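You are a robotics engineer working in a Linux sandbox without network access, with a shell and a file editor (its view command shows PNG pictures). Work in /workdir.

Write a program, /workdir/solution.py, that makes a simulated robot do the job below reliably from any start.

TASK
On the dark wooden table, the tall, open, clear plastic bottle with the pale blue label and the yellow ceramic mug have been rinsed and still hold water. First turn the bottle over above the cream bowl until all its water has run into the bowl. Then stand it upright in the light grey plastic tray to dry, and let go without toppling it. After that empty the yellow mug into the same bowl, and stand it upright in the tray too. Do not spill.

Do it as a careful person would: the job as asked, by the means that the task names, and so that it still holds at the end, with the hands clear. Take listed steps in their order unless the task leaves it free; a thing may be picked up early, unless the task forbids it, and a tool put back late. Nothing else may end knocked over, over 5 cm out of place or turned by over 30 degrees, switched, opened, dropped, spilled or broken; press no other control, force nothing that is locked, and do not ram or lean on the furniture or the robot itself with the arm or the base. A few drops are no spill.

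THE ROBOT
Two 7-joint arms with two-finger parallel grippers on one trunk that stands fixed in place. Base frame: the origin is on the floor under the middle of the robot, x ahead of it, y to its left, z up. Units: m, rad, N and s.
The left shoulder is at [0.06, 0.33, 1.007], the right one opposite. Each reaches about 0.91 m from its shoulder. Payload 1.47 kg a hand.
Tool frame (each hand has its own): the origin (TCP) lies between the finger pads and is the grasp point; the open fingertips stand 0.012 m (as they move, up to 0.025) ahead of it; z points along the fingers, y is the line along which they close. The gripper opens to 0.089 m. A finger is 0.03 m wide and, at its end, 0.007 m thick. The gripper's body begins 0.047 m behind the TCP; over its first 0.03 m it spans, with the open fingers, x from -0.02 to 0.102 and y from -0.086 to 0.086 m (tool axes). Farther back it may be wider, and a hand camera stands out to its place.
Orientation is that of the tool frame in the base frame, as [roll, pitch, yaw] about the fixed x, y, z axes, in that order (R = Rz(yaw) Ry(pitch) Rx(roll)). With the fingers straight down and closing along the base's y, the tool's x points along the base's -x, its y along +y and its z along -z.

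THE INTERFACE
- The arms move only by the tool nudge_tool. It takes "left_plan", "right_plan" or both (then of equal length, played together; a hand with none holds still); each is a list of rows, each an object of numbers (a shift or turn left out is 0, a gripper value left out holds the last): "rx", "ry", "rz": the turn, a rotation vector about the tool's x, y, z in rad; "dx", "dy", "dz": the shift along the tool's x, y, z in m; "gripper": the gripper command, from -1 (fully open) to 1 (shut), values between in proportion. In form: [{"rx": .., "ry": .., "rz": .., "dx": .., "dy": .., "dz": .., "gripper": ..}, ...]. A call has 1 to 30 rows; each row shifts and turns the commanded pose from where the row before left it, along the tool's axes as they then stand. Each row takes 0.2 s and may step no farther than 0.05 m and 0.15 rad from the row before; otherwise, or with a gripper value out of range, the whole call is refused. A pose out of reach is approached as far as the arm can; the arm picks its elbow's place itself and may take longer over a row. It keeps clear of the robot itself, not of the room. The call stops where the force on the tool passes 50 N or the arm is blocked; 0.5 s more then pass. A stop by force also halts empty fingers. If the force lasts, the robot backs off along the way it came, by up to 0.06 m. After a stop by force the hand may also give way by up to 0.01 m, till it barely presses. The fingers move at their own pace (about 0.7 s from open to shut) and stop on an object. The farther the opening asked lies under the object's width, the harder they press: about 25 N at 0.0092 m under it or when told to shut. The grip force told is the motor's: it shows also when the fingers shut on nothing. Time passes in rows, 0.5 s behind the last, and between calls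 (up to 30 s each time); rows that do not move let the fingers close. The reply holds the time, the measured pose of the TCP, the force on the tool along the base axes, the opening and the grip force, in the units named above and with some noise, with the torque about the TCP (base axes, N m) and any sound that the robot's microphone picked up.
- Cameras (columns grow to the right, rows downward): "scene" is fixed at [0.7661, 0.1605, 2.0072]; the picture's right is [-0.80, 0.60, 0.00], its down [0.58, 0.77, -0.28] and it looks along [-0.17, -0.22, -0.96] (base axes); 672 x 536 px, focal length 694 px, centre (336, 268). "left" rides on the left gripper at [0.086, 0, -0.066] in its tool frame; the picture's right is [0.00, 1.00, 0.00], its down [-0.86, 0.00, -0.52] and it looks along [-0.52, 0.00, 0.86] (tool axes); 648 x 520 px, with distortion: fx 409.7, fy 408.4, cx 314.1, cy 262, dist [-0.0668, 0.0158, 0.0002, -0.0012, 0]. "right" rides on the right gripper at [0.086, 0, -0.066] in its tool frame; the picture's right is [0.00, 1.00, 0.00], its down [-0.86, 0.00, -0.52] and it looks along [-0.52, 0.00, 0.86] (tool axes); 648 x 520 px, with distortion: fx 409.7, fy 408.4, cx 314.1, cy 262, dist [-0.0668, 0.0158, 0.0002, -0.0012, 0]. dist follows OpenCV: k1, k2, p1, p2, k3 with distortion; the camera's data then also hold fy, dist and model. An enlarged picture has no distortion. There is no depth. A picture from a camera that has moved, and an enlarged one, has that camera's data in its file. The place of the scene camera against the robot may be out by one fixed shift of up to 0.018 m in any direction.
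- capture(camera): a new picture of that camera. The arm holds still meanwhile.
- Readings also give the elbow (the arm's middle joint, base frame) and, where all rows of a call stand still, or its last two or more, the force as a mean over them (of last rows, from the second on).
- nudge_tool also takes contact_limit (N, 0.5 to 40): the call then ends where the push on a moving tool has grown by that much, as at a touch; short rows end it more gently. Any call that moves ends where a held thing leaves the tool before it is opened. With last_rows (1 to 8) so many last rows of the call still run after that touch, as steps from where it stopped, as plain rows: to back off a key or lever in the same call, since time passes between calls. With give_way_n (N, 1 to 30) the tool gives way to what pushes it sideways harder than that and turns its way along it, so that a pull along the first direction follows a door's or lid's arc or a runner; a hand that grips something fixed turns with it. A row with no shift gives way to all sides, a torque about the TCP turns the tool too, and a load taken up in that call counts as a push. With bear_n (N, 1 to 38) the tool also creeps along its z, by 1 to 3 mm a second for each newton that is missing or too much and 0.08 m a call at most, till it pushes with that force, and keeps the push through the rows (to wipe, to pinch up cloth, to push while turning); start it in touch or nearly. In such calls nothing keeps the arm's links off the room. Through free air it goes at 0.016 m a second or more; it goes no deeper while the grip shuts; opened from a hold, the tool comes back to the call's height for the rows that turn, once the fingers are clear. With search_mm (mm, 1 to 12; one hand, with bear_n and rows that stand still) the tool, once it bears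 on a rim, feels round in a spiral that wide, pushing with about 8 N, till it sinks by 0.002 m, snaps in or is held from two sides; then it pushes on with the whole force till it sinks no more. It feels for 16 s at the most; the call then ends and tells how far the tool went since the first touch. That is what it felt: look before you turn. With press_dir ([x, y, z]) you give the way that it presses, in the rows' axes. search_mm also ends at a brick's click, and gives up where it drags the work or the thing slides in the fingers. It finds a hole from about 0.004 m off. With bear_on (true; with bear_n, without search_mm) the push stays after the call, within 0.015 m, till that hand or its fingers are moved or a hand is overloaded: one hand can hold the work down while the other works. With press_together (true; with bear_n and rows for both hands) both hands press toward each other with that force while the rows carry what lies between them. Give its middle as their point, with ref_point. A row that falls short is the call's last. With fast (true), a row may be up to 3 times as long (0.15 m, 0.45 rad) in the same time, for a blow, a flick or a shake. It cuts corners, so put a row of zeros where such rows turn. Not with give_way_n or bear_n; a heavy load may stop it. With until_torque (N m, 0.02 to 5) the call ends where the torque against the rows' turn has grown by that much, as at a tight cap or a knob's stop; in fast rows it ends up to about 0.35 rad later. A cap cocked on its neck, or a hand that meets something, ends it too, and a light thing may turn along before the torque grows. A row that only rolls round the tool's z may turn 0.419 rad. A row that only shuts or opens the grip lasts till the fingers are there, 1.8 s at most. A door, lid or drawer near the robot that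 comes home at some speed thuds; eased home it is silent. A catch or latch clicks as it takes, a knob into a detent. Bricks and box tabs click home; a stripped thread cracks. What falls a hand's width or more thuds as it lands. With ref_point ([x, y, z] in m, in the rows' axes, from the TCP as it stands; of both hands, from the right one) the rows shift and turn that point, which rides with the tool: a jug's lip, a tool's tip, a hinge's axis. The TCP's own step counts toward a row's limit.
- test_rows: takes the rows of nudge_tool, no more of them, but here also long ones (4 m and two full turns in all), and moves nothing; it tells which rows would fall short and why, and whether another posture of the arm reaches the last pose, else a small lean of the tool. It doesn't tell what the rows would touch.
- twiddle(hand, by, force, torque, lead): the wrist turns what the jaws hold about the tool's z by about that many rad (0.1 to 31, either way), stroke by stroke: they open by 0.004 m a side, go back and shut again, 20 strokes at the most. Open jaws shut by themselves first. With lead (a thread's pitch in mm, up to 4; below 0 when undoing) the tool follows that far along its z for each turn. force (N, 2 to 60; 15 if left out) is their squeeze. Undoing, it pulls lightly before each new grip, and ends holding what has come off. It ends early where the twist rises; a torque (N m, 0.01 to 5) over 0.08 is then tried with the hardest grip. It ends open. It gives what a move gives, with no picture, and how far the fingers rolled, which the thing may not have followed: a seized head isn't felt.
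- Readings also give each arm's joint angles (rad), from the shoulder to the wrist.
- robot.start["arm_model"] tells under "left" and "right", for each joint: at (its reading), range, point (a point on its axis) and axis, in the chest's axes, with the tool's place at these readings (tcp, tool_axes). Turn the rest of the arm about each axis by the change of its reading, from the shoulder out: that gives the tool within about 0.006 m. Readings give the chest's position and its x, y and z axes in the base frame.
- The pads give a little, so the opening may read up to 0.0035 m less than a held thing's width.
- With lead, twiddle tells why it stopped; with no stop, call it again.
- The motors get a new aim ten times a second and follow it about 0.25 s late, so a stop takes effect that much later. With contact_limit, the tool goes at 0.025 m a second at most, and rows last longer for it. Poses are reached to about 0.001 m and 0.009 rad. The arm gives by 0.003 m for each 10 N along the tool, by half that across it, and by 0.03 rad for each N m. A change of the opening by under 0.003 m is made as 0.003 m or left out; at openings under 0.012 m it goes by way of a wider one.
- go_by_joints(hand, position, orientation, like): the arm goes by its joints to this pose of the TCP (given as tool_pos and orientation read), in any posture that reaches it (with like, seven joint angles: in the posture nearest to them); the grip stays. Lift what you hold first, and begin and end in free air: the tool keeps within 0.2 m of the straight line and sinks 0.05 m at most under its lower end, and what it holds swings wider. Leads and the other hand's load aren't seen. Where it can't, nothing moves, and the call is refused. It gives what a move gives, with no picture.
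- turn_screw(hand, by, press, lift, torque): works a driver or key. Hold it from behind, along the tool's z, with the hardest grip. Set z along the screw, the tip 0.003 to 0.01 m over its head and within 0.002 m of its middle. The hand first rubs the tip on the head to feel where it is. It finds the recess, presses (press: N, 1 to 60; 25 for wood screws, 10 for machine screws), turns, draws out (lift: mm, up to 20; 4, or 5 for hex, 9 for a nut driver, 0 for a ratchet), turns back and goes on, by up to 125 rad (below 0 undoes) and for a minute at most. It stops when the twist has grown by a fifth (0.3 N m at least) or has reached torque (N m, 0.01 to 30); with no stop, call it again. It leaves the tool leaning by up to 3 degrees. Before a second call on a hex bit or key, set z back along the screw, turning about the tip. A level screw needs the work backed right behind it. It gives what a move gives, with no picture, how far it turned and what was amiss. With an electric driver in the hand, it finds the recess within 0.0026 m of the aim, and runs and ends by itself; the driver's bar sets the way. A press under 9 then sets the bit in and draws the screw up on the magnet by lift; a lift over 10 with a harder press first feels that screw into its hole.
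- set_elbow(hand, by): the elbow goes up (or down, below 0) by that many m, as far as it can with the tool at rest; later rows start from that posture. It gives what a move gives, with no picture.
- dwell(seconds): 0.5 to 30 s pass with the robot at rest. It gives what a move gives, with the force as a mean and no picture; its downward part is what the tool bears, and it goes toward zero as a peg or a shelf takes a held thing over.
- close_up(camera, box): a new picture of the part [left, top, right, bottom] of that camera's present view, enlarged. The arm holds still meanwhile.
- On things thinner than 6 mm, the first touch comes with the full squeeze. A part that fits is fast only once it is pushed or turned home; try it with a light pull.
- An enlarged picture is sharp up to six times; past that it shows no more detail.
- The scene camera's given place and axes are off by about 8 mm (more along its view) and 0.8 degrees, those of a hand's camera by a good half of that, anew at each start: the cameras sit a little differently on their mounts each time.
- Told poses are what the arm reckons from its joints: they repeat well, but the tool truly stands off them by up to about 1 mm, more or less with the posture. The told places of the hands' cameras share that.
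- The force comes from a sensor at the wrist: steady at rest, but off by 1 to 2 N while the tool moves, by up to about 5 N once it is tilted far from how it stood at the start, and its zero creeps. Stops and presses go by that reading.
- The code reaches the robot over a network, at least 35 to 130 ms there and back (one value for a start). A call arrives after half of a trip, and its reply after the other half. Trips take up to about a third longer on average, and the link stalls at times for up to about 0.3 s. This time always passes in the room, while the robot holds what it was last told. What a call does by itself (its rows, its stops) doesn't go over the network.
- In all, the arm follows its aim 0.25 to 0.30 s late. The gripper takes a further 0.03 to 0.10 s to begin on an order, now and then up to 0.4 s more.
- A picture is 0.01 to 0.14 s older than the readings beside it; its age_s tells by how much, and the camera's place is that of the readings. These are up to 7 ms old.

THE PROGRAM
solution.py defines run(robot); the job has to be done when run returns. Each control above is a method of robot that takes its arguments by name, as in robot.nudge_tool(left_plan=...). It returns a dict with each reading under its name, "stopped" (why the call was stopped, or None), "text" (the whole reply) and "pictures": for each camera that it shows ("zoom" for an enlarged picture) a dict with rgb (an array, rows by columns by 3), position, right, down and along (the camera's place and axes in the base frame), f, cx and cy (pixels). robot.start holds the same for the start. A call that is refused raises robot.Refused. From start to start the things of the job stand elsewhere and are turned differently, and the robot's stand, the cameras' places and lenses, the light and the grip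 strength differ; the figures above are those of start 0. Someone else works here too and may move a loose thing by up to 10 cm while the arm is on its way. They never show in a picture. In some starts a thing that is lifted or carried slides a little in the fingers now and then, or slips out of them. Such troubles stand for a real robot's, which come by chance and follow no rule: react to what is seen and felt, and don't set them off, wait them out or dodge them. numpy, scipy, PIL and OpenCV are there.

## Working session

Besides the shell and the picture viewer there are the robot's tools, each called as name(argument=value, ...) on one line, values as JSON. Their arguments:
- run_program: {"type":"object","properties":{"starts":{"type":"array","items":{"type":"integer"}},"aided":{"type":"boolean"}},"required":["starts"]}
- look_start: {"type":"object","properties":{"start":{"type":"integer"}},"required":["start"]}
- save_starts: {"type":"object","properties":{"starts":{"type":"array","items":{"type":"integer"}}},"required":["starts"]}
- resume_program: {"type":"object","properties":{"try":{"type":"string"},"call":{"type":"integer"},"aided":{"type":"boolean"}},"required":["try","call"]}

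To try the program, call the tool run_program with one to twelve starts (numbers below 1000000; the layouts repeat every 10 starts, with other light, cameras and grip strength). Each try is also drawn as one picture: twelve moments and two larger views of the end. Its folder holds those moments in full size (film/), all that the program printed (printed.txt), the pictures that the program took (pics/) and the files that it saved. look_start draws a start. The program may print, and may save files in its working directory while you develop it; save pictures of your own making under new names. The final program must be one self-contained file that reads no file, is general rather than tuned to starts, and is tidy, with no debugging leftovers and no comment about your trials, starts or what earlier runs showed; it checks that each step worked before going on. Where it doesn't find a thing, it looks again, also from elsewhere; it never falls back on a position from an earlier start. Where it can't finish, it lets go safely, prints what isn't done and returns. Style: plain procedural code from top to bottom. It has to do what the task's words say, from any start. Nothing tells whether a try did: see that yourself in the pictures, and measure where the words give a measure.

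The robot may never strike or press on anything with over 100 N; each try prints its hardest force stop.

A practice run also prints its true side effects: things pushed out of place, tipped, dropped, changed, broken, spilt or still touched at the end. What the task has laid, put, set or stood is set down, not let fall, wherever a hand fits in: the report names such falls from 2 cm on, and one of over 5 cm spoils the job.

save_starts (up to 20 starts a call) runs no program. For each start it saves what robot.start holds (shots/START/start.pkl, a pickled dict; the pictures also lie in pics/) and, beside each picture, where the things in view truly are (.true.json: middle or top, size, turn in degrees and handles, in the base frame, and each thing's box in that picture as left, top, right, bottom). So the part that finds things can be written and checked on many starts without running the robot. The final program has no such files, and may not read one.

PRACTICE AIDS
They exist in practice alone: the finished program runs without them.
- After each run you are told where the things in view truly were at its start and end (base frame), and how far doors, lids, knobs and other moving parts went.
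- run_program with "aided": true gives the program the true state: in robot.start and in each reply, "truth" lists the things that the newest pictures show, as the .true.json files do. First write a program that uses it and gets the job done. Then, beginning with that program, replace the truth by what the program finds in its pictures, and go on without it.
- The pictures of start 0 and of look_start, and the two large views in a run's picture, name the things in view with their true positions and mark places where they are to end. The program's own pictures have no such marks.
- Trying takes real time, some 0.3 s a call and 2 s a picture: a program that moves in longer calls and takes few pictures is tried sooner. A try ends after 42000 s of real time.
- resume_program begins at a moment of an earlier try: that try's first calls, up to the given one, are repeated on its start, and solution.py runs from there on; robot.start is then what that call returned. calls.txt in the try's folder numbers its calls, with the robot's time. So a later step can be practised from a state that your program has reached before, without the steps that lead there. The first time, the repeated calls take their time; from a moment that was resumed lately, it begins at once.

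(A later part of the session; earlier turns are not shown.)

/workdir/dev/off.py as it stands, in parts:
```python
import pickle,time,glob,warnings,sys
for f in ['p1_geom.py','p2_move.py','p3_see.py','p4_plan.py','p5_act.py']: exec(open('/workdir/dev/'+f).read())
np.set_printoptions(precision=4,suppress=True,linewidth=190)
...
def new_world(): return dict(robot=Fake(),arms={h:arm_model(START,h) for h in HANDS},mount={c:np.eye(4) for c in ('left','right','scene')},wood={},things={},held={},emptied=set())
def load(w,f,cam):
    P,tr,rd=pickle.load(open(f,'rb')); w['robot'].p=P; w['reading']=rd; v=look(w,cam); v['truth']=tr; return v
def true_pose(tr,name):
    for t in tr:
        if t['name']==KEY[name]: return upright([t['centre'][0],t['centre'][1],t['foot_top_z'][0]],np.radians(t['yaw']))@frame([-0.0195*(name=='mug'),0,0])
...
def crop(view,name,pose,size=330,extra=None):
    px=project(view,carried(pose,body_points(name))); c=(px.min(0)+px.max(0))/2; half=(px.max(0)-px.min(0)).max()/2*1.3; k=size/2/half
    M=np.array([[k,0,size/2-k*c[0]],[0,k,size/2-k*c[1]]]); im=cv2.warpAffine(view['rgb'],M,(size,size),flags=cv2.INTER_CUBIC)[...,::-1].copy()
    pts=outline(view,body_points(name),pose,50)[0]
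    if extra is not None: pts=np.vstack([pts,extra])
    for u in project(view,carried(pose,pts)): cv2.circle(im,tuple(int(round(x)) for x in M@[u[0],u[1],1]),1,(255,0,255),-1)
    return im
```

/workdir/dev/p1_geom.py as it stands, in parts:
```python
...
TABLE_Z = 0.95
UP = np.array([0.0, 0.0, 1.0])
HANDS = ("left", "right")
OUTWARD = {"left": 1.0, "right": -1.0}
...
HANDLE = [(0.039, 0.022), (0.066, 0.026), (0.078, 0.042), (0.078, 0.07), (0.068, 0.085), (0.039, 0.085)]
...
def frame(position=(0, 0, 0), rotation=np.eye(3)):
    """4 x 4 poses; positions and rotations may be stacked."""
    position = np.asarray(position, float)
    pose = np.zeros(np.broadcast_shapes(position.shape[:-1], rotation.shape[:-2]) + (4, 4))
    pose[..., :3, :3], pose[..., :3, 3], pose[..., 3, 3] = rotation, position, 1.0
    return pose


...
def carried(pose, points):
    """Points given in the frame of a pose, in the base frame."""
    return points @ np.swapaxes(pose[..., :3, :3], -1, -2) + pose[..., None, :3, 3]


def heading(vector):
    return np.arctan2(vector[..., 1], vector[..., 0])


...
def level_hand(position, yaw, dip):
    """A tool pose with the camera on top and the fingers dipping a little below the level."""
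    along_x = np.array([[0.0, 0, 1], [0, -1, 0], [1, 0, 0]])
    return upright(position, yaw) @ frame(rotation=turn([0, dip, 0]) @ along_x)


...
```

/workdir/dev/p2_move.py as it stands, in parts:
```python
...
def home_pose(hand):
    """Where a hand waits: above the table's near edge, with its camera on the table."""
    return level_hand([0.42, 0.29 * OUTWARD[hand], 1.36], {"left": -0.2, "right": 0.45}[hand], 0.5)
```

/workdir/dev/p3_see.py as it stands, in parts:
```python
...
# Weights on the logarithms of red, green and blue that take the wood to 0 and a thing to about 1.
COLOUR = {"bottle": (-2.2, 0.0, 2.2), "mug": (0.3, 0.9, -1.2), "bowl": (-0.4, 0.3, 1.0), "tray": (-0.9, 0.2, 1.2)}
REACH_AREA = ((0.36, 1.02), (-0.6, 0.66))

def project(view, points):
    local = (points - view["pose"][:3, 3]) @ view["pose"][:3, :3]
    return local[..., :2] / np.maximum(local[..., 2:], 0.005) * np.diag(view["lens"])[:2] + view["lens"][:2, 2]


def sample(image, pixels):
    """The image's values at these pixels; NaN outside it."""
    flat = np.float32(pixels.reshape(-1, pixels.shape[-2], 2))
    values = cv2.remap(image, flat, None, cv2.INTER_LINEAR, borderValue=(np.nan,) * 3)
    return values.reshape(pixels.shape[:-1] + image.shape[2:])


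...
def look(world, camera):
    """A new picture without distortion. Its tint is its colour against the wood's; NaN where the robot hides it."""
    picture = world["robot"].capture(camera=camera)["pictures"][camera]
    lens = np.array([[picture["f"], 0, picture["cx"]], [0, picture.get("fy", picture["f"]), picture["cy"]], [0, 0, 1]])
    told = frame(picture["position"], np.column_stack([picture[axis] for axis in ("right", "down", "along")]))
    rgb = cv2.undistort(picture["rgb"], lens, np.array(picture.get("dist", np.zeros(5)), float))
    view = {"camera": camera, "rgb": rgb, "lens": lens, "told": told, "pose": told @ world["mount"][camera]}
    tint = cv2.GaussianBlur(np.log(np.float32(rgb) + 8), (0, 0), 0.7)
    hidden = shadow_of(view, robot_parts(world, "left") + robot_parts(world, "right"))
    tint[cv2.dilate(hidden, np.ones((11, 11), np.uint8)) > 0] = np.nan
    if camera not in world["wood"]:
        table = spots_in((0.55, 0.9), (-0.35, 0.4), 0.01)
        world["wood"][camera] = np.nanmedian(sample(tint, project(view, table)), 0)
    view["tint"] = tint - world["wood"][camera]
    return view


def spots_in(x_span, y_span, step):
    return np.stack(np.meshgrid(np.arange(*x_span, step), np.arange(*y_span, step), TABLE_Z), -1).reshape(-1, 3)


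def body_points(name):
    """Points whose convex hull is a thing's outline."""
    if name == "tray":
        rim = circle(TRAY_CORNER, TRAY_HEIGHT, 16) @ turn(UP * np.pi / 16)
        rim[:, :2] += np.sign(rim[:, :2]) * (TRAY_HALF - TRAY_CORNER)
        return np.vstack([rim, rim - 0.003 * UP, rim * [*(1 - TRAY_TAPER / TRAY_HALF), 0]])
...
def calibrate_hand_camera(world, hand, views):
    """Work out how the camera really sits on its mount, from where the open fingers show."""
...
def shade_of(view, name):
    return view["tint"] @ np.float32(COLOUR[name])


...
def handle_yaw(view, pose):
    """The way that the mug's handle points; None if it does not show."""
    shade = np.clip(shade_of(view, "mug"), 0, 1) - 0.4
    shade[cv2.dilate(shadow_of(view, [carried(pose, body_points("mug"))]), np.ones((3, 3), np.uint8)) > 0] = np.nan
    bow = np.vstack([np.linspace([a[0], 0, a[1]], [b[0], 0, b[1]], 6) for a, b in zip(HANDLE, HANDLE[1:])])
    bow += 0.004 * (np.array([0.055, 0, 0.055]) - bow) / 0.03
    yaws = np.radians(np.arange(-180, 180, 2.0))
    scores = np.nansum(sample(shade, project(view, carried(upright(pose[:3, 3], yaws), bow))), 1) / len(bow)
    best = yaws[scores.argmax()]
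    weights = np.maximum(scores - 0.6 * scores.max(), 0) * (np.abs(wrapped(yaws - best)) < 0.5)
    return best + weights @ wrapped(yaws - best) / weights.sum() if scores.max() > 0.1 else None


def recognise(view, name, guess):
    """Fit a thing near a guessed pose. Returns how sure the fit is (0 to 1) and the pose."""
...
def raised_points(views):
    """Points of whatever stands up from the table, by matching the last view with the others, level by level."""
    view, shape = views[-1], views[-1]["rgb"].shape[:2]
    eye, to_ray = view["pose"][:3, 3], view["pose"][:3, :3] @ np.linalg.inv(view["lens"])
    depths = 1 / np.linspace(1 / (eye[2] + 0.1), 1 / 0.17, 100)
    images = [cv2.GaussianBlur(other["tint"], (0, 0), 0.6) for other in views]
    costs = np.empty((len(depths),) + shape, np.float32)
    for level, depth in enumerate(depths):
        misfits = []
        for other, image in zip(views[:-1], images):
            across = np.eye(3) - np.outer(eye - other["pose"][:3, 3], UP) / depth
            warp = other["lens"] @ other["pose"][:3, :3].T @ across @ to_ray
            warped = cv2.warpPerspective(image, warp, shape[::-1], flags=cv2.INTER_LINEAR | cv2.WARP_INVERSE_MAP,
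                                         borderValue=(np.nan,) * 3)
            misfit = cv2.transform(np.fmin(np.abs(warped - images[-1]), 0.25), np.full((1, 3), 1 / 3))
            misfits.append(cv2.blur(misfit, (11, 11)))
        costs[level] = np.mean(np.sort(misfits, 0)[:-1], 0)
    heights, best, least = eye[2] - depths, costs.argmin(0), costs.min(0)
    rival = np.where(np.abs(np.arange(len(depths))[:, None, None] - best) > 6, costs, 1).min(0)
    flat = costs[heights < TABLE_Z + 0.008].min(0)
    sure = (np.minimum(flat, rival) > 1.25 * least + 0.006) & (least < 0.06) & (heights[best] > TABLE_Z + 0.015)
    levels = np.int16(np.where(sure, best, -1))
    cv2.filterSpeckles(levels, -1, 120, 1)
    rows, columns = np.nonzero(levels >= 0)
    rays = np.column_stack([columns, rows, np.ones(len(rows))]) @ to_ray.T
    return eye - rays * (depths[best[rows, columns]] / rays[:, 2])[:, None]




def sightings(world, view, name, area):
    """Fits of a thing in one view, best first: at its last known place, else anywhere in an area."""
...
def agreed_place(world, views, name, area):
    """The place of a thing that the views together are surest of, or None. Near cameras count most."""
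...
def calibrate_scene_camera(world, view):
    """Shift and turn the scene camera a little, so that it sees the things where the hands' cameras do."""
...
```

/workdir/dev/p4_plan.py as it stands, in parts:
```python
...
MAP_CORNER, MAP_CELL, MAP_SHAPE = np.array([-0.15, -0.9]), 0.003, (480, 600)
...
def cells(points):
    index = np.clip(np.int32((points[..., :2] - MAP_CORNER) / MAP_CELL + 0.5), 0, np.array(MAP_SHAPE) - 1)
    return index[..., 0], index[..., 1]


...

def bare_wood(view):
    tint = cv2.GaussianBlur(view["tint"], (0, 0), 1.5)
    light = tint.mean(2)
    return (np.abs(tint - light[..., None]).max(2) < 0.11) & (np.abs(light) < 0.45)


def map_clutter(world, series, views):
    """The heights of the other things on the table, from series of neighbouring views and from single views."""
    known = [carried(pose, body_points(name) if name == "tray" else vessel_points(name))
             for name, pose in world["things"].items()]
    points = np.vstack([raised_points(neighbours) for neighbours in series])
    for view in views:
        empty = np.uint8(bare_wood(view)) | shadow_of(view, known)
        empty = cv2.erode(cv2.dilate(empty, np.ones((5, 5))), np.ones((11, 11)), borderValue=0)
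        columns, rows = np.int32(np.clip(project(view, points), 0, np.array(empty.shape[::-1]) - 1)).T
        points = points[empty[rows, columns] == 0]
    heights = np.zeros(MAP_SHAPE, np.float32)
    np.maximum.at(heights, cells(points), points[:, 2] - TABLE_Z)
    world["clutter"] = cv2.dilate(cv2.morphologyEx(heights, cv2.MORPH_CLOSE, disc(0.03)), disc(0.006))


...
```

```bash
cd /workdir/runs; cat 007_start31/log.txt | cut -c1-260; echo; cat 007_start30/log.txt | cut -c1-220 | tail -60; ls 007_start30
```

```text
  ## home ['left'] n2 tot 0.7 room 0.030 arm 0.204 spare 0.69 step 0.11 {}  0.3s
      q 23:[ 0.1 -0.9 -0.   2.1  0.1  0.8 -0.1]
  2 t4 l 16 [0.392 0.445 1.33 ] q[-0.4 -0.6  0.   1.7  0.1  1.5  1.1] F[-0.2, 0.4, -0.1] op 0.0888 0.1  
  3 t8 l 15 [0.42  0.29  1.361] q[ 0.2 -0.9 -0.1  2.1  0.1  0.8 -0.1] F[-0.2, 0.6, -0.9] op 0.0888 0.1  
  ## home ['right'] n3 tot 0.6 room 0.030 arm 0.213 spare 0.73 step 0.08 {}  0.4s
      q 23:[ 0.  -0.8 -0.1  2.1  0.5  0.9 -0.6]
  5 t14 r 26 [ 0.42 -0.29  1.36] q[ 0.1 -0.8 -0.1  2.1  0.5  0.9 -0.6] F[0.2, 1.4, -0.6] op 0.0888 0.1  
  6 t15 l 4 [0.463 0.281 1.385] q[ 0.2 -0.7 -0.   2.   0.1  0.8 -0.1] F[-0.5, 0.2, -0.8] op 0.0888 0.0  
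  8 t17 l 5 [0.39  0.253 1.347] q[ 0.1 -1.   0.   2.2  0.1  0.8 -0. ] F[-0.2, -0.1, -0.6] op 0.0888 0.0  
 10 t19 l 5 [0.408 0.336 1.348] q[ 0.2 -0.9 -0.2  2.2  0.   0.8 -0.2] F[-0.3, 0.2, -0.6] op 0.0888 0.1  
 12 t20 l 4 [0.419 0.289 1.361] q[ 0.2 -0.9 -0.1  2.1  0.1  0.8 -0.1] F[-0.3, 0.3, -0.8] op 0.0888 0.0  
  cal left 0.8918918918918919 [-3.342 -3.784  8.607]
 14 t22 r 4 [ 0.458 -0.271  1.385] q[ 0.1 -0.7 -0.1  1.9  0.5  0.9 -0.5] F[0.3, 1.1, -0.7] op 0.0888 0.1  
 16 t24 r 5 [ 0.42  -0.338  1.347] q[ 0.1 -0.8 -0.2  2.1  0.4  1.  -0.7] F[0.7, 1.0, -1.1] op 0.0888 0.1  
 18 t25 r 5 [ 0.382 -0.26   1.348] q[ 0.  -1.  -0.   2.2  0.5  1.  -0.5] F[0.5, 0.8, -1.0] op 0.0888 0.0  
 20 t27 r 4 [ 0.42  -0.29   1.361] q[ 0.  -0.8 -0.1  2.1  0.5  0.9 -0.6] F[0.0, 0.8, -0.8] op 0.0888 0.1  
  cal right 0.9882352941176471 [-2.563  1.462  2.419]
     sight bottle left ['0.86 [0.721 0.219]', '0.86 [0.721 0.219]']
     sight bottle right ['0.72 [0.716 0.214]', '0.72 [0.716 0.214]']
     sight mug left ['0.74 [ 0.573 -0.168]', '0.49 [1.102 0.073]']
     sight mug right ['0.80 [ 0.566 -0.174]', '0.53 [0.977 0.28 ]']
     sight bowl left ['0.96 [ 0.725 -0.158]', '0.28 [0.719 0.092]']
     sight bowl right ['0.96 [ 0.717 -0.159]', '0.96 [ 0.717 -0.159]']
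     sight tray left ['1.00 [0.528 0.172]', '0.53 [0.528 0.139]']
     sight tray right ['1.00 [0.525 0.168]', '0.41 [0.524 0.139]']
     sight bottle scene ['1.00 [0.719 0.231]']
     sight bowl scene ['1.00 [ 0.722 -0.141]']
     sight tray scene ['1.00 [0.529 0.185]']
     sight mug scene ['0.89 [ 0.572 -0.167]', '0.07 [ 0.595 -0.106]']
     sight mug scene ['0.89 [ 0.572 -0.167]', '0.07 [ 0.595 -0.106]']
     sight mug left ['0.74 [ 0.573 -0.168]', '0.42 [1.089 0.112]']
     sight mug scene ['0.89 [ 0.572 -0.167]', '0.07 [ 0.595 -0.106]']
     sight mug left ['0.74 [ 0.573 -0.168]', '0.42 [1.089 0.112]']
     sight mug right ['0.82 [ 0.566 -0.174]', '0.48 [0.976 0.28 ]']
     sight mug scene ['0.89 [ 0.572 -0.167]', '0.07 [ 0.595 -0.106]']
     sight mug left ['0.74 [ 0.573 -0.168]', '0.42 [1.089 0.112]']
     sight mug right ['0.82 [ 0.566 -0.174]', '0.48 [0.976 0.28 ]']
 26 t36 l 8 [0.42 0.29 1.4 ] q[-0.2 -0.7  0.3  1.7 -0.3  1.2  0.2] F[0.3, 0.4, -0.5] op 0.0888 0.0  
     sight mug left ['0.39 [1.025 0.228]', '0.34 [0.988 0.307]']
 28 t38 l 8 [0.42 0.29 1.36] q[ 0.2 -0.9 -0.1  2.1  0.1  0.8 -0.1] F[-0.5, 0.3, -0.7] op 0.0888 0.1  
 29 t40 r 8 [ 0.419 -0.29   1.4  ] q[ 0.4 -0.4 -0.5  1.5  0.7  1.6 -0.7] F[-0.5, 0.3, -0.5] op 0.0888 0.1  
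     sight mug right ['0.82 [ 0.567 -0.175]', '0.11 [ 0.603 -0.22 ]']
 31 t43 r 8 [ 0.42  -0.29   1.359] q[ 0.  -0.8 -0.1  2.1  0.5  0.9 -0.6] F[0.6, 0.9, -0.8] op 0.0888 0.1  
  == mug [ 0.567 -0.175  0.95 ] yaw -90 err [-3.326 -5.886] call 31 2.5s
  == bottle [0.72  0.218 0.95 ] yaw 0 err [ 4.976 -1.752] call 31 17.8s
  == mug [ 0.567 -0.175  0.95 ] yaw -90 err [-3.326 -5.886] call 31 17.8s
  == bowl [ 0.719 -0.158  0.95 ] yaw 0 err [ 0.416 -3.473] call 31 17.8s
  == tray [0.527 0.171 0.95 ] yaw 89 err [ 3.442 -0.777] call 31 17.8s
  ## grasp ['left', 'bottle'] n6 tot 1.4 room 0.018 arm 0.012 spare 0.74 step 0.18 {}  0.6s
      q 9:[ 1.5 -0.8 -1.2  1.9  0.5  0.4 -1.2] 19:[ 1.6 -1.3 -1.4  2.3  0.4 -0.  -1.7] 27:[ 2.  -1.  -1.4  1.9  0.5  0.  -1.5]
 33 t56 l 10 [0.65  0.288 1.31 ] q[ 1.5 -0.8 -1.2  1.9  0.5  0.3 -1.2] F[-1.4, -0.3, -1.3] op 0.0888 0.1  
     sight bottle scene ['1.00 [0.719 0.218]']
  == bottle [0.719 0.218 0.95 ] yaw 0 err [ 3.676 -1.821] call 34 0.1s
 35 t58 l 8 [0.649 0.289 1.16 ] q[ 1.6 -1.1 -1.3  2.2  0.4  0.1 -1.4] F[-1.5, 0.4, -1.2] op 0.0888 0.1  
     sight bottle scene ['1.00 [0.719 0.218]']
  == bottle [0.719 0.218 0.95 ] yaw 0 err [ 3.689 -1.839] call 36 0.1s
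 37 t60 l 6 [0.65  0.288 1.06 ] q[ 1.6 -1.3 -1.4  2.3  0.3 -0.  -1.6] F[-1.4, 0.1, -1.0] op 0.0888 0.0  
     sight bottle left ['0.81 [0.717 0.218]']
  == bottle [0.717 0.218 0.95 ] yaw 0 err [ 2.173 -2.493] call 38 0.1s
 39 t61 l 4 [0.676 0.26  1.056] q[ 1.8 -1.3 -1.5  2.2  0.3 -0.1 -1.6] F[-0.9, 0.2, -1.3] op 0.0888 0.1  
     sight bottle left ['0.79 [0.717 0.218]']
  == bottle [0.717 0.218 0.95 ] yaw 0 err [ 1.641 -2.019] call 40 0.1s
 41 t63 l 7 [0.717 0.219 1.05 ] q[ 2.  -1.3 -1.5  2.1  0.3 -0.1 -1.6] F[-1.3, 0.5, -1.2] op 0.0888 0.0  
 42 t65 l 3 [0.717 0.218 1.05 ] q[ 2.  -1.3 -1.5  2.1  0.3 -0.1 -1.6] F[-1.5, 0.6, -0.9] op 0.0592 27.0  
 43 t67 l 10 [0.717 0.218 1.17 ] q[ 1.9 -1.  -1.4  2.   0.4  0.  -1.4] F[-1.6, 0.7, -2.4] op 0.0592 27.4   inhand [-0.378  0.783 -1.655] tilt 0 vs 0
  ** pick_up done, call 43
     sight bowl right ['1.00 [ 0.717 -0.159]']
  == bowl [ 0.717 -0.159  0.95 ] yaw 0 err [-2.022 -4.149] call 44 0.0s
  !! plan_pour ['left', 'bottle'] the left arm has no clear way
  !! pour ['left', 'bottle'] the left arm has no clear way
  ## set ['left', 'bottle'] n6 tot 2.1 room 0.012 arm 0.010 spare 0.75 step 0.10 {'yaw': np.float64(-75.0)}  0.5s
      q 13:[ 2.2 -1.  -1.4  2.   0.4  0.2 -1.4] 17:[ 2.3 -1.3 -1.5  2.1  0.3  0.1 -1.6] 27:[ 1.9 -0.9 -1.2  1.9  0.4  0.6 -1.2]
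  !! plan_grasp ['right', 'bottle'] the right arm has no clear way
  ## set ['left', 'bottle'] n5 tot 2.1 room 0.012 arm 0.010 spare 0.74 step 0.11 {'yaw': np.float64(-75.0)}  0.4s
      q 13:[ 2.3 -1.  -1.5  1.9  0.4  0.3 -1.4] 17:[ 2.3 -1.3 -1.6  2.   0.3  0.2 -1.6] 27:[ 2.  -0.9 -1.2  1.7  0.4  0.6 -1.2]
  !! plan_grasp ['right', 'bottle'] the right arm has no clear way
  ## set ['left', 'bottle'] n4 tot 1.9 room 0.012 arm 0.010 spare 0.70 step 0.11 {'yaw': np.float64(-82.0)}  0.5s
      q 13:[ 2.3 -1.  -1.5  1.9  0.4  0.4 -1.4] 17:[ 2.3 -1.3 -1.6  2.   0.3  0.3 -1.6] 27:[ 2.1 -0.9 -1.3  1.7  0.4  0.7 -1.2]
  !! plan_grasp ['right', 'bottle'] the right arm has no clear way
  ## set ['left', 'bottle'] n4 tot 1.9 room 0.012 arm 0.012 spare 0.64 step 0.11 {'yaw': np.float64(-82.0)}  0.4s
      q 13:[ 2.4 -1.  -1.5  1.7  0.4  0.4 -1.4] 17:[ 2.4 -1.3 -1.6  1.9  0.3  0.3 -1.6] 27:[ 2.2 -0.9 -1.4  1.5  0.4  0.8 -1.2]
  !! plan_grasp ['right', 'bottle'] the right arm has no clear way
  !! plan_set_down ['left', 'bottle'] the left arm has no clear way
  !! plan_set_down ['left', 'bottle'] the left arm has no clear way
  !! hand_over ['left', 'bottle'] there is no spot at which to hand the bottle over

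  ## home ['left'] n2 tot 0.7 room 0.030 arm 0.200 spare 0.77 step 0.10 {}  0.3s
      q 23:[ 0.4 -0.9 -0.1  2.1 -0.2  0.8  0. ]
  2 t4 l 16 [0.392 0.44  1.292] q[-0.2 -0.6 -0.1  1.9  0.   1.4  1.2] F[-0.4, -0.2, 0.4] op 0.0888 0.1  
  3 t8 l 15 [0.42  0.289 1.359] q[ 0.4 -0.9 -0.1  2.1 -0.2  0.8  0. ] F[0.0, 0.2, 0.4] op 0.0888 0.1  
  ## home ['right'] n3 tot 0.7 room 0.030 arm 0.205 spare 0.66 step 0.09 {}  0.4s
      q 23:[ 0.3 -0.9 -0.2  2.1  0.2  0.9 -0.4]
  5 t14 r 26 [ 0.42 -0.29  1.36] q[ 0.3 -0.9 -0.2  2.1  0.2  0.9 -0.4] F[-0.1, 0.1, 0.0] op 0.0888 0.0  
  6 t16 l 4 [0.463 0.281 1.385] q[ 0.4 -0.7 -0.2  2.  -0.1  0.8  0. ] F[-0.3, 0.2, 0.6] op 0.0888 0.0  
  8 t18 l 5 [0.39  0.252 1.347] q[ 0.3 -1.  -0.   2.2 -0.2  0.8  0.1] F[0.2, -0.1, 0.5] op 0.0888 0.0  
 10 t19 l 5 [0.407 0.337 1.348] q[ 0.4 -1.  -0.2  2.2 -0.2  0.8 -0. ] F[-0.2, 0.0, 0.7] op 0.0888 0.0  
 12 t21 l 4 [0.421 0.289 1.36 ] q[ 0.4 -0.9 -0.1  2.1 -0.2  0.8  0.1] F[0.3, -0.1, 1.3] op 0.0888 0.0  
  cal left 0.8850574712643678 [-1.908 -1.929 -3.513]
 14 t23 r 4 [ 0.46  -0.271  1.385] q[ 0.4 -0.7 -0.2  2.   0.2  0.9 -0.4] F[-0.2, 0.2, -0.1] op 0.0888 0.0  
 16 t25 r 5 [ 0.419 -0.338  1.347] q[ 0.3 -0.9 -0.3  2.1  0.2  0.9 -0.5] F[0.1, 0.2, -0.1] op 0.0888 0.1  
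 18 t27 r 5 [ 0.381 -0.261  1.347] q[ 0.3 -1.  -0.1  2.2  0.2  0.9 -0.3] F[0.1, 0.2, 0.1] op 0.0888 0.1  
 20 t28 r 4 [ 0.42  -0.29   1.361] q[ 0.3 -0.9 -0.2  2.1  0.2  0.9 -0.4] F[-0.2, -0.3, 0.5] op 0.0888 0.1  
  cal right 1.0 [-0.791 -2.129  5.358]
     sight bottle left ['0.80 [0.724 0.208]', '0.79 [0.724 0.208]']
     sight bottle right ['0.64 [0.726 0.214]', '0.63 [0.726 0.214]']
     sight mug left ['0.78 [ 0.566 -0.174]', '0.40 [1.068 0.109]']
     sight mug right ['0.78 [ 0.567 -0.171]', '0.56 [0.978 0.287]']
     sight bowl left ['0.77 [ 0.781 -0.212]', '0.23 [0.718 0.086]']
     sight bowl right ['0.99 [ 0.783 -0.203]', '0.37 [0.755 0.425]']
     sight tray left ['0.98 [0.527 0.163]', '0.53 [0.501 0.158]']
     sight tray right ['0.98 [0.528 0.168]', '0.54 [0.506 0.163]']
     sight bottle scene ['1.00 [0.718 0.219]']
     sight bowl scene ['1.00 [ 0.779 -0.196]']
     sight tray scene ['1.00 [0.52  0.171]']
     sight mug scene ['0.78 [ 0.571 -0.169]', '0.56 [1.038 0.192]']
     sight mug scene ['0.78 [ 0.571 -0.169]', '0.56 [1.038 0.192]']
     sight mug left ['0.78 [ 0.567 -0.174]', '0.39 [1.067 0.109]']
     sight mug scene ['0.78 [ 0.571 -0.169]', '0.56 [1.038 0.192]']
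     sight mug left ['0.78 [ 0.567 -0.174]', '0.39 [1.067 0.109]']
     sight mug right ['0.76 [ 0.568 -0.171]', '0.63 [0.978 0.288]']
     sight mug scene ['0.78 [ 0.571 -0.169]', '0.56 [1.038 0.192]']
     sight mug left ['0.78 [ 0.567 -0.174]', '0.39 [1.067 0.109]']
     sight mug right ['0.76 [ 0.568 -0.171]', '0.63 [0.978 0.288]']
 26 t37 l 8 [0.419 0.291 1.4  ] q[ 0.  -0.6  0.2  1.7 -0.4  1.3  0.3] F[-0.4, 0.1, 0.8] op 0.0888 0.1  
     sight mug left ['0.26 [0.99  0.161]', '0.25 [0.961 0.303]']
 28 t40 l 8 [0.421 0.29  1.359] q[ 0.4 -0.9 -0.1  2.1 -0.2  0.8  0. ] F[-0.1, 0.3, 0.7] op 0.0888 0.2  
 29 t42 r 8 [ 0.42 -0.29  1.4 ] q[ 0.7 -0.6 -0.6  1.5  0.4  1.5 -0.6] F[0.0, 0.2, 0.2] op 0.0888 0.0  
     sight mug right ['0.79 [ 0.568 -0.17 ]', '0.06 [ 0.63  -0.124]']
 31 t45 r 8 [ 0.42 -0.29  1.36] q[ 0.3 -0.9 -0.2  2.1  0.2  0.9 -0.4] F[-0.2, 0.3, 0.1] op 0.0888 0.1  
 32 t47 l 8 [0.419 0.29  1.4  ] q[ 0.8 -0.7 -0.5  1.7  0.2  1.3 -0.2] F[0.1, 0.1, 0.2] op 0.0888 0.0  
     sight mug left ['0.91 [ 0.566 -0.175]', '0.44 [0.98  0.261]']
 34 t50 l 8 [0.42 0.29 1.36] q[ 0.4 -0.9 -0.1  2.1 -0.2  0.8  0.1] F[0.2, 0.5, 0.5] op 0.0888 0.0  
 35 t52 r 8 [ 0.42  -0.289  1.4  ] q[-0.1 -0.7  0.2  1.8 -0.1  1.1 -0.1] F[-0.2, 0.0, -0.1] op 0.0888 0.1  
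     sight mug right ['0.72 [ 0.567 -0.172]', '0.08 [ 0.605 -0.225]']
 37 t55 r 8 [ 0.42  -0.29   1.359] q[ 0.3 -0.9 -0.2  2.1  0.2  0.9 -0.4] F[0.2, 0.4, 0.4] op 0.0888 0.0  
  !! locate ['mug'] the mug is not seen standing on the table
  !! survey [] the mug is not seen standing on the table
c007_left.pkl
c009_left.pkl
c011_left.pkl
c013_left.pkl
c015_right.pkl
c017_right.pkl
c019_right.pkl
c021_right.pkl
c022_scene.pkl
c023_scene.pkl
c024_left.pkl
c025_right.pkl
c027_left.pkl
c030_right.pkl
c033_left.pkl
c036_right.pkl
calls.txt
film
film.png
log.txt
pics
printed.txt
solution.py
```

```bash
cd /workdir/dev && cat >> off.py <<'EOF'
def recall(f):
    P,tr,rd,st=pickle.load(open(f,'rb')); w=new_world(); w.update({k:v for k,v in st.items() if v is not None}); cam=f.split('_')[-1][:-4]
    w['robot'].p=P; w['reading']=rd; v=look(w,cam); v['truth']=tr; return w,v
def caps(run): return sorted(glob.glob(f'/workdir/runs/{run}/c[0-9]*.pkl'))
def mapim(H,things):
    im=cv2.applyColorMap(np.clip(np.sqrt(H/0.35)*255,0,255).astype('u1'),cv2.COLORMAP_JET); im[H==0]=255
    for n,T in things.items():
        b=np.column_stack(cells(carried(T,body_points(n))))[:,::-1].astype('i4')
        cv2.polylines(im,[cv2.convexHull(b.copy())],True,(0,0,0))
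    return im[130:460,100:560][::-1,::-1]
def grid(ims,cols,name='s1'):
    h=max(i.shape[0] for i in ims); w=max(i.shape[1] for i in ims); ims=[cv2.copyMakeBorder(np.ascontiguousarray(i),0,h-i.shape[0],0,w-i.shape[1],0) for i in ims]
    ims+=[ims[0]*0]*(-len(ims)%cols); cv2.imwrite(f'/workdir/view/{name}.png',np.vstack([np.hstack(ims[k:k+cols]) for k in range(0,len(ims),cols)]))
EOF
cat > t12.py <<'EOF'
exec(open('off.py').read())
H,things=pickle.load(open('/workdir/runs/007_start31/map.pkl','rb'))
ims=[cv2.resize(mapim(H,things),None,fx=1.4,fy=1.4)]
for f in ['007_start31/c013_left','007_start31/c021_right']:
    ims.append(recall(f'/workdir/runs/{f}.pkl')[1]['rgb'][...,::-1])
for f in ['007_start31/c021_right','007_start30/c021_right','007_start30/c022_scene']:
    w,v=recall(f'/workdir/runs/{f}.pkl'); T=true_pose(v['truth'],'mug'); P=recognise(v,'mug',T)[1]
    if 'scene' in f: P=sightings(w,v,'mug',REACH_AREA)[0][1]; P[:3,:3]=T[:3,:3]
    bow = np.vstack([np.linspace([a[0], 0, a[1]], [b[0], 0, b[1]], 6) for a, b in zip(HANDLE, HANDLE[1:])]); bow += 0.004 * (np.array([0.055, 0, 0.055]) - bow) / 0.03
    print(sample(shade_of(v,'mug'),project(v,carried(P,bow))[None]).round(1))
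    ims.append(crop(v,'mug',P@frame([0.015,0,0]),520,bow-[0.015,0,0]))
grid(ims,3)
EOF
python t12.py
```

```text
[[1.2 1.1 0.9 0.9 0.9 0.7 0.7 0.6 0.6 0.5 0.4 0.2 0.2 0.3 0.3 0.3 0.3 0.3 0.3 0.5 0.5 0.4 0.3 0.2 0.2 0.4 0.5 0.6 0.7 0.9]]
[[1.1 0.9 0.9 0.9 0.8 0.6 0.6 0.6 0.5 0.4 0.3 0.3 0.3 0.3 0.3 0.3 0.4 0.4 0.4 0.6 0.6 0.5 0.4 0.4 0.4 0.6 0.6 0.6 0.7 0.8]]
[[1.4 1.4 1.4 1.3 1.3 1.3 1.3 1.3 0.8 0.5 0.7 0.7 0.7 0.7 0.6 0.5 0.4 0.2 0.2 0.3 0.3 0.3 0.3 0.4 0.4 0.6 0.6 0.5 1.1 1.2]]
```

View /workdir/view/s1.png

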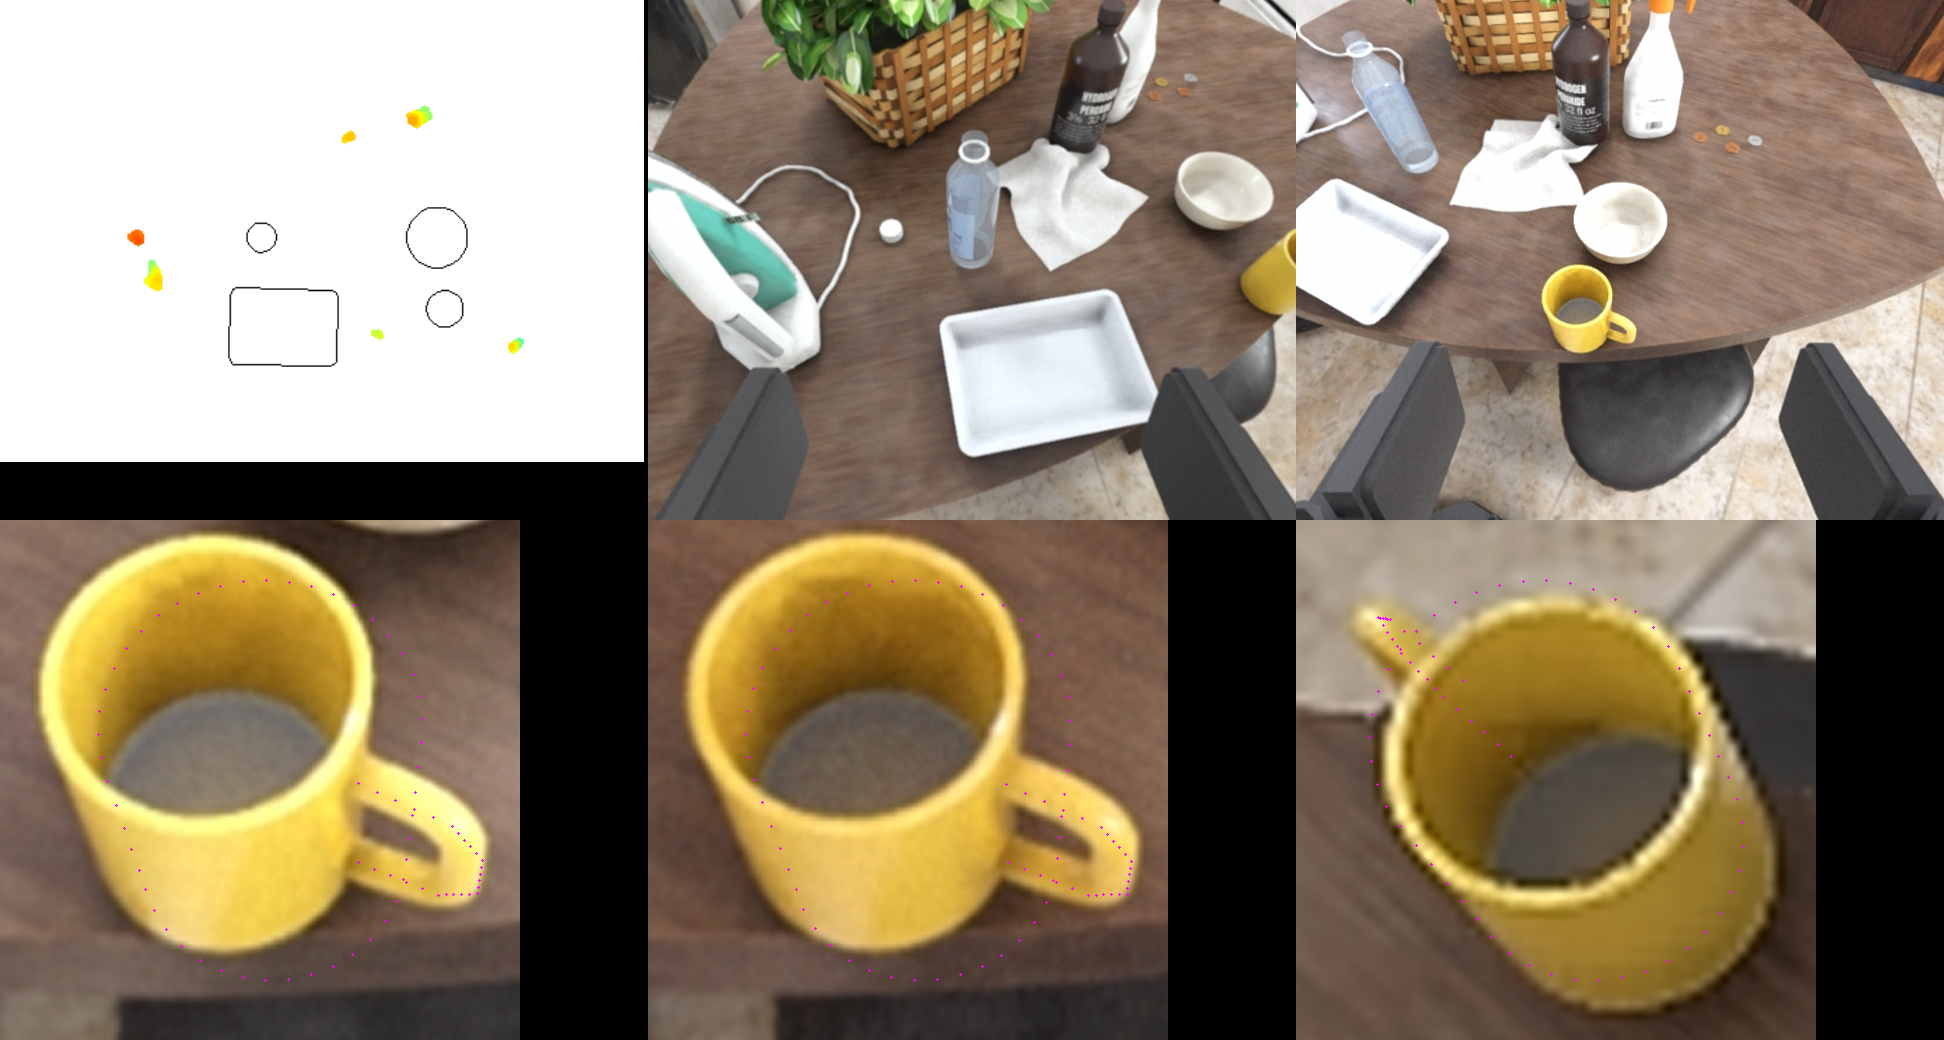

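```bash
cd /workdir/dev && cat >> off.py <<'EOF'
def resurvey(run):
    F=caps(run); w=new_world(); series=[]
    for k,h in enumerate(HANDS):
        series.append([load2(w,f) for f in F[4*k:4*k+4]]); calibrate_hand_camera(w,h,series[-1])
    return w,series,F
def load2(w,f):
    P,tr,rd,st=pickle.load(open(f,'rb')); w['robot'].p=P; w['reading']=rd; v=look(w,f.split('_')[-1][:-4]); v['truth']=tr; v['age']=P.get('age_s'); return v
EOF
cat > t12.py <<'EOF'
exec(open('off.py').read())
ims=[]
for run in ['007_start31','007_start30']:
    w,series,F=resurvey(run)
    for S in series:
        print([ (v['age'],np.nanmedian(v['tint'][150:300,200:450],(0,1)).round(2)) for v in S])
        P=raised_points(S); H=np.zeros(MAP_SHAPE,np.float32); np.maximum.at(H,cells(P),P[:,2]-TABLE_Z); print(len(P)); ims.append(mapim(H,{}))
        v=S[-1]; o=S[1]; eye=v['pose'][:3,3]; depth=eye[2]-TABLE_Z
        warp = o["lens"] @ o["pose"][:3, :3].T @ (np.eye(3) - np.outer(eye - o["pose"][:3, 3], UP) / depth) @ v["pose"][:3, :3] @ np.linalg.inv(v["lens"])
        W=cv2.warpPerspective(o['rgb'],warp,(648,520),flags=cv2.INTER_LINEAR|cv2.WARP_INVERSE_MAP)
        ims.append(cv2.resize(np.dstack([W[...,1],v['rgb'][...,1],v['rgb'][...,1]]),(460,369)))
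grid(ims,4)
EOF
python t12.py
```

```text
[(0.03, array([-0.04, -0.02, -0.01], dtype=float32)), (0.027, array([0.14, 0.17, 0.2 ], dtype=float32)), (0.048, array([-0.03, -0.02,  0.  ], dtype=float32)), (0.038, array([0.14, 0.15, 0.18], dtype=float32))]
2098
[(0.025, array([0.02, 0.02, 0.02], dtype=float32)), (0.056, array([ 0.01,  0.01, -0.01], dtype=float32)), (0.043, array([0.04, 0.04, 0.02], dtype=float32)), (0.031, array([0.18, 0.18, 0.16], dtype=float32))]
1592
[(0.039, array([-0.07, -0.08, -0.09], dtype=float32)), (0.034, array([-0.05,  0.06,  0.22], dtype=float32)), (0.053, array([-0.2 , -0.22, -0.22], dtype=float32)), (0.025, array([-0.11, -0.12, -0.12], dtype=float32))]
39724
[(0.044, array([ 0.01, -0.  , -0.01], dtype=float32)), (0.022, array([ 0.03,  0.02, -0.  ], dtype=float32)), (0.03, array([-0.1 , -0.12, -0.14], dtype=float32)), (0.033, array([-0.03, -0.04, -0.07], dtype=float32))]
22694
```

View /workdir/view/s1.png

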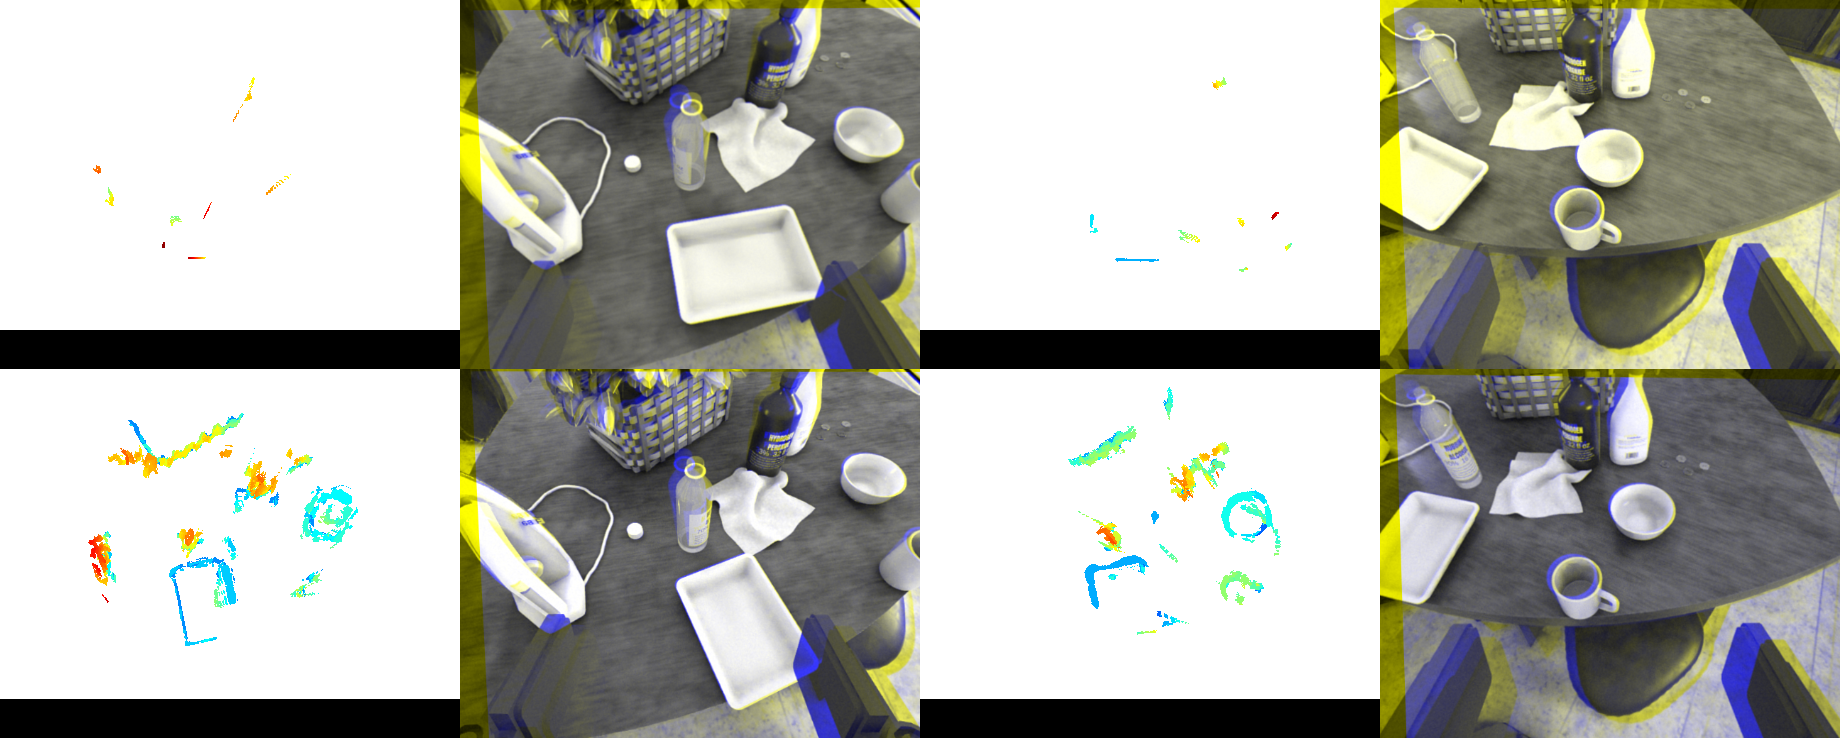

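```bash
cd /workdir/dev && python - <<'EOF'
s=open('p3_see.py').read()
s=s.replace('''    view["tint"] = tint - world["wood"][camera]
    return view
''','''    view["tint"] = tint - world["wood"][camera]
    for _ in range(2):
        wood = view["tint"][bare_wood(view)]
        if len(wood) > 15000:
            view["tint"] -= np.median(wood[::7], 0)
    return view


def bare_wood(view):
    tint = cv2.GaussianBlur(view["tint"], (0, 0), 1.5)
    light = tint.mean(2)
    return (np.abs(tint - light[..., None]).max(2) < 0.11) & (np.abs(light) < 0.45)
''')
s=s.replace('''    images = [cv2.GaussianBlur(other["tint"], (0, 0), 0.6) for other in views]
''','''    images = [other["tint"] - 0.7 * cv2.GaussianBlur(np.nan_to_num(other["tint"]), (0, 0), 6) for other in views]
''')
s=s.replace('"mug": (0.3, 0.9, -1.2)','"mug": (-0.3, 1.5, -1.2)').replace('REACH_AREA = ((0.36, 1.02), (-0.6, 0.66))','REACH_AREA = ((0.36, 0.96), (-0.6, 0.6))')
s=s.replace('''    shade = np.clip(shade_of(view, "mug"), 0, 1) - 0.4
''','''    shade = np.clip(shade_of(view, "mug"), 0, 0.6) - 0.25
''').replace("if scores.max() > 0.1 else None","if scores.max() > 0.06 else None")
open('p3_see.py','w').write(s)
s=open('p4_plan.py').read()
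a=s.index('def bare_wood'); b=s.index('def map_clutter')
s=s[:a]+s[b:]
open('p4_plan.py','w').write(s)
s=open('p2_move.py').read()
s=s.replace('''    return level_hand([0.42, 0.29 * OUTWARD[hand], 1.36], {"left": -0.2, "right": 0.45}[hand], 0.5)''','''    side, yaw = {"left": (0.33, -0.12), "right": (-0.29, 0.45)}[hand]
    return level_hand([0.42, side, 1.36], yaw, 0.5)''')
open('p2_move.py','w').write(s)
EOF
cat > t12.py <<'EOF'
exec(open('off.py').read())
ims=[]
for run in sys.argv[1:]:
    w,series,F=resurvey(run); views=[S[-1] for S in series]
    for n in COLOUR:
        p=agreed_place(w,views,n,REACH_AREA)
        if p is not None: w['things'][n]=p
        print(n,[[round(f[0],2) for f in sightings(w,v,n,REACH_AREA)[:3]] for v in views],None if p is None else (p[:2,3].round(3),round(np.degrees(heading(p[:3,0])))))
    views.append(load2(w,F[8])); calibrate_scene_camera(w,views[-1]); print([handle_yaw(v,sightings(w,v,'mug',REACH_AREA)[0][1]) for v in views])
    for S in series:
        P=raised_points(S); H=np.zeros(MAP_SHAPE,np.float32); np.maximum.at(H,cells(P),P[:,2]-TABLE_Z); ims.append(mapim(H,{}))
    map_clutter(w,series,views); ims.append(mapim(w['clutter'],w['things']))
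    ims.append(cv2.resize(views[0]['rgb']*~bare_wood(views[0])[...,None],(411,330))[...,::-1])
grid(ims,4)
EOF
python t12.py 007_start31 007_start30
```

```text
bottle [[np.float64(0.86)], [np.float64(0.72)]] (array([0.72 , 0.218]), 0)
mug [[np.float64(0.74)], [np.float64(0.84)]] (array([ 0.568, -0.172]), -91)
bowl [[np.float64(0.96)], [np.float64(0.96)]] (array([ 0.719, -0.158]), 0)
tray [[np.float64(1.0)], [np.float64(1.0)]] (array([0.527, 0.171]), 89)
[None, np.float64(-1.5795796831269833), np.float64(-1.5875170152638458)]
bottle [[np.float64(0.8)], [np.float64(0.65), np.float64(0.64), np.float64(0.63)]] (array([0.725, 0.21 ]), 0)
mug [[np.float64(0.79)], [np.float64(0.8)]] (array([ 0.567, -0.172]), -89)
bowl [[np.float64(0.93)], [np.float64(0.99)]] (array([ 0.782, -0.206]), 0)
tray [[np.float64(0.98)], [np.float64(0.98)]] (array([0.527, 0.165]), 12)
[None, np.float64(-1.5532231806008505), np.float64(-1.5461389672285417)]
```

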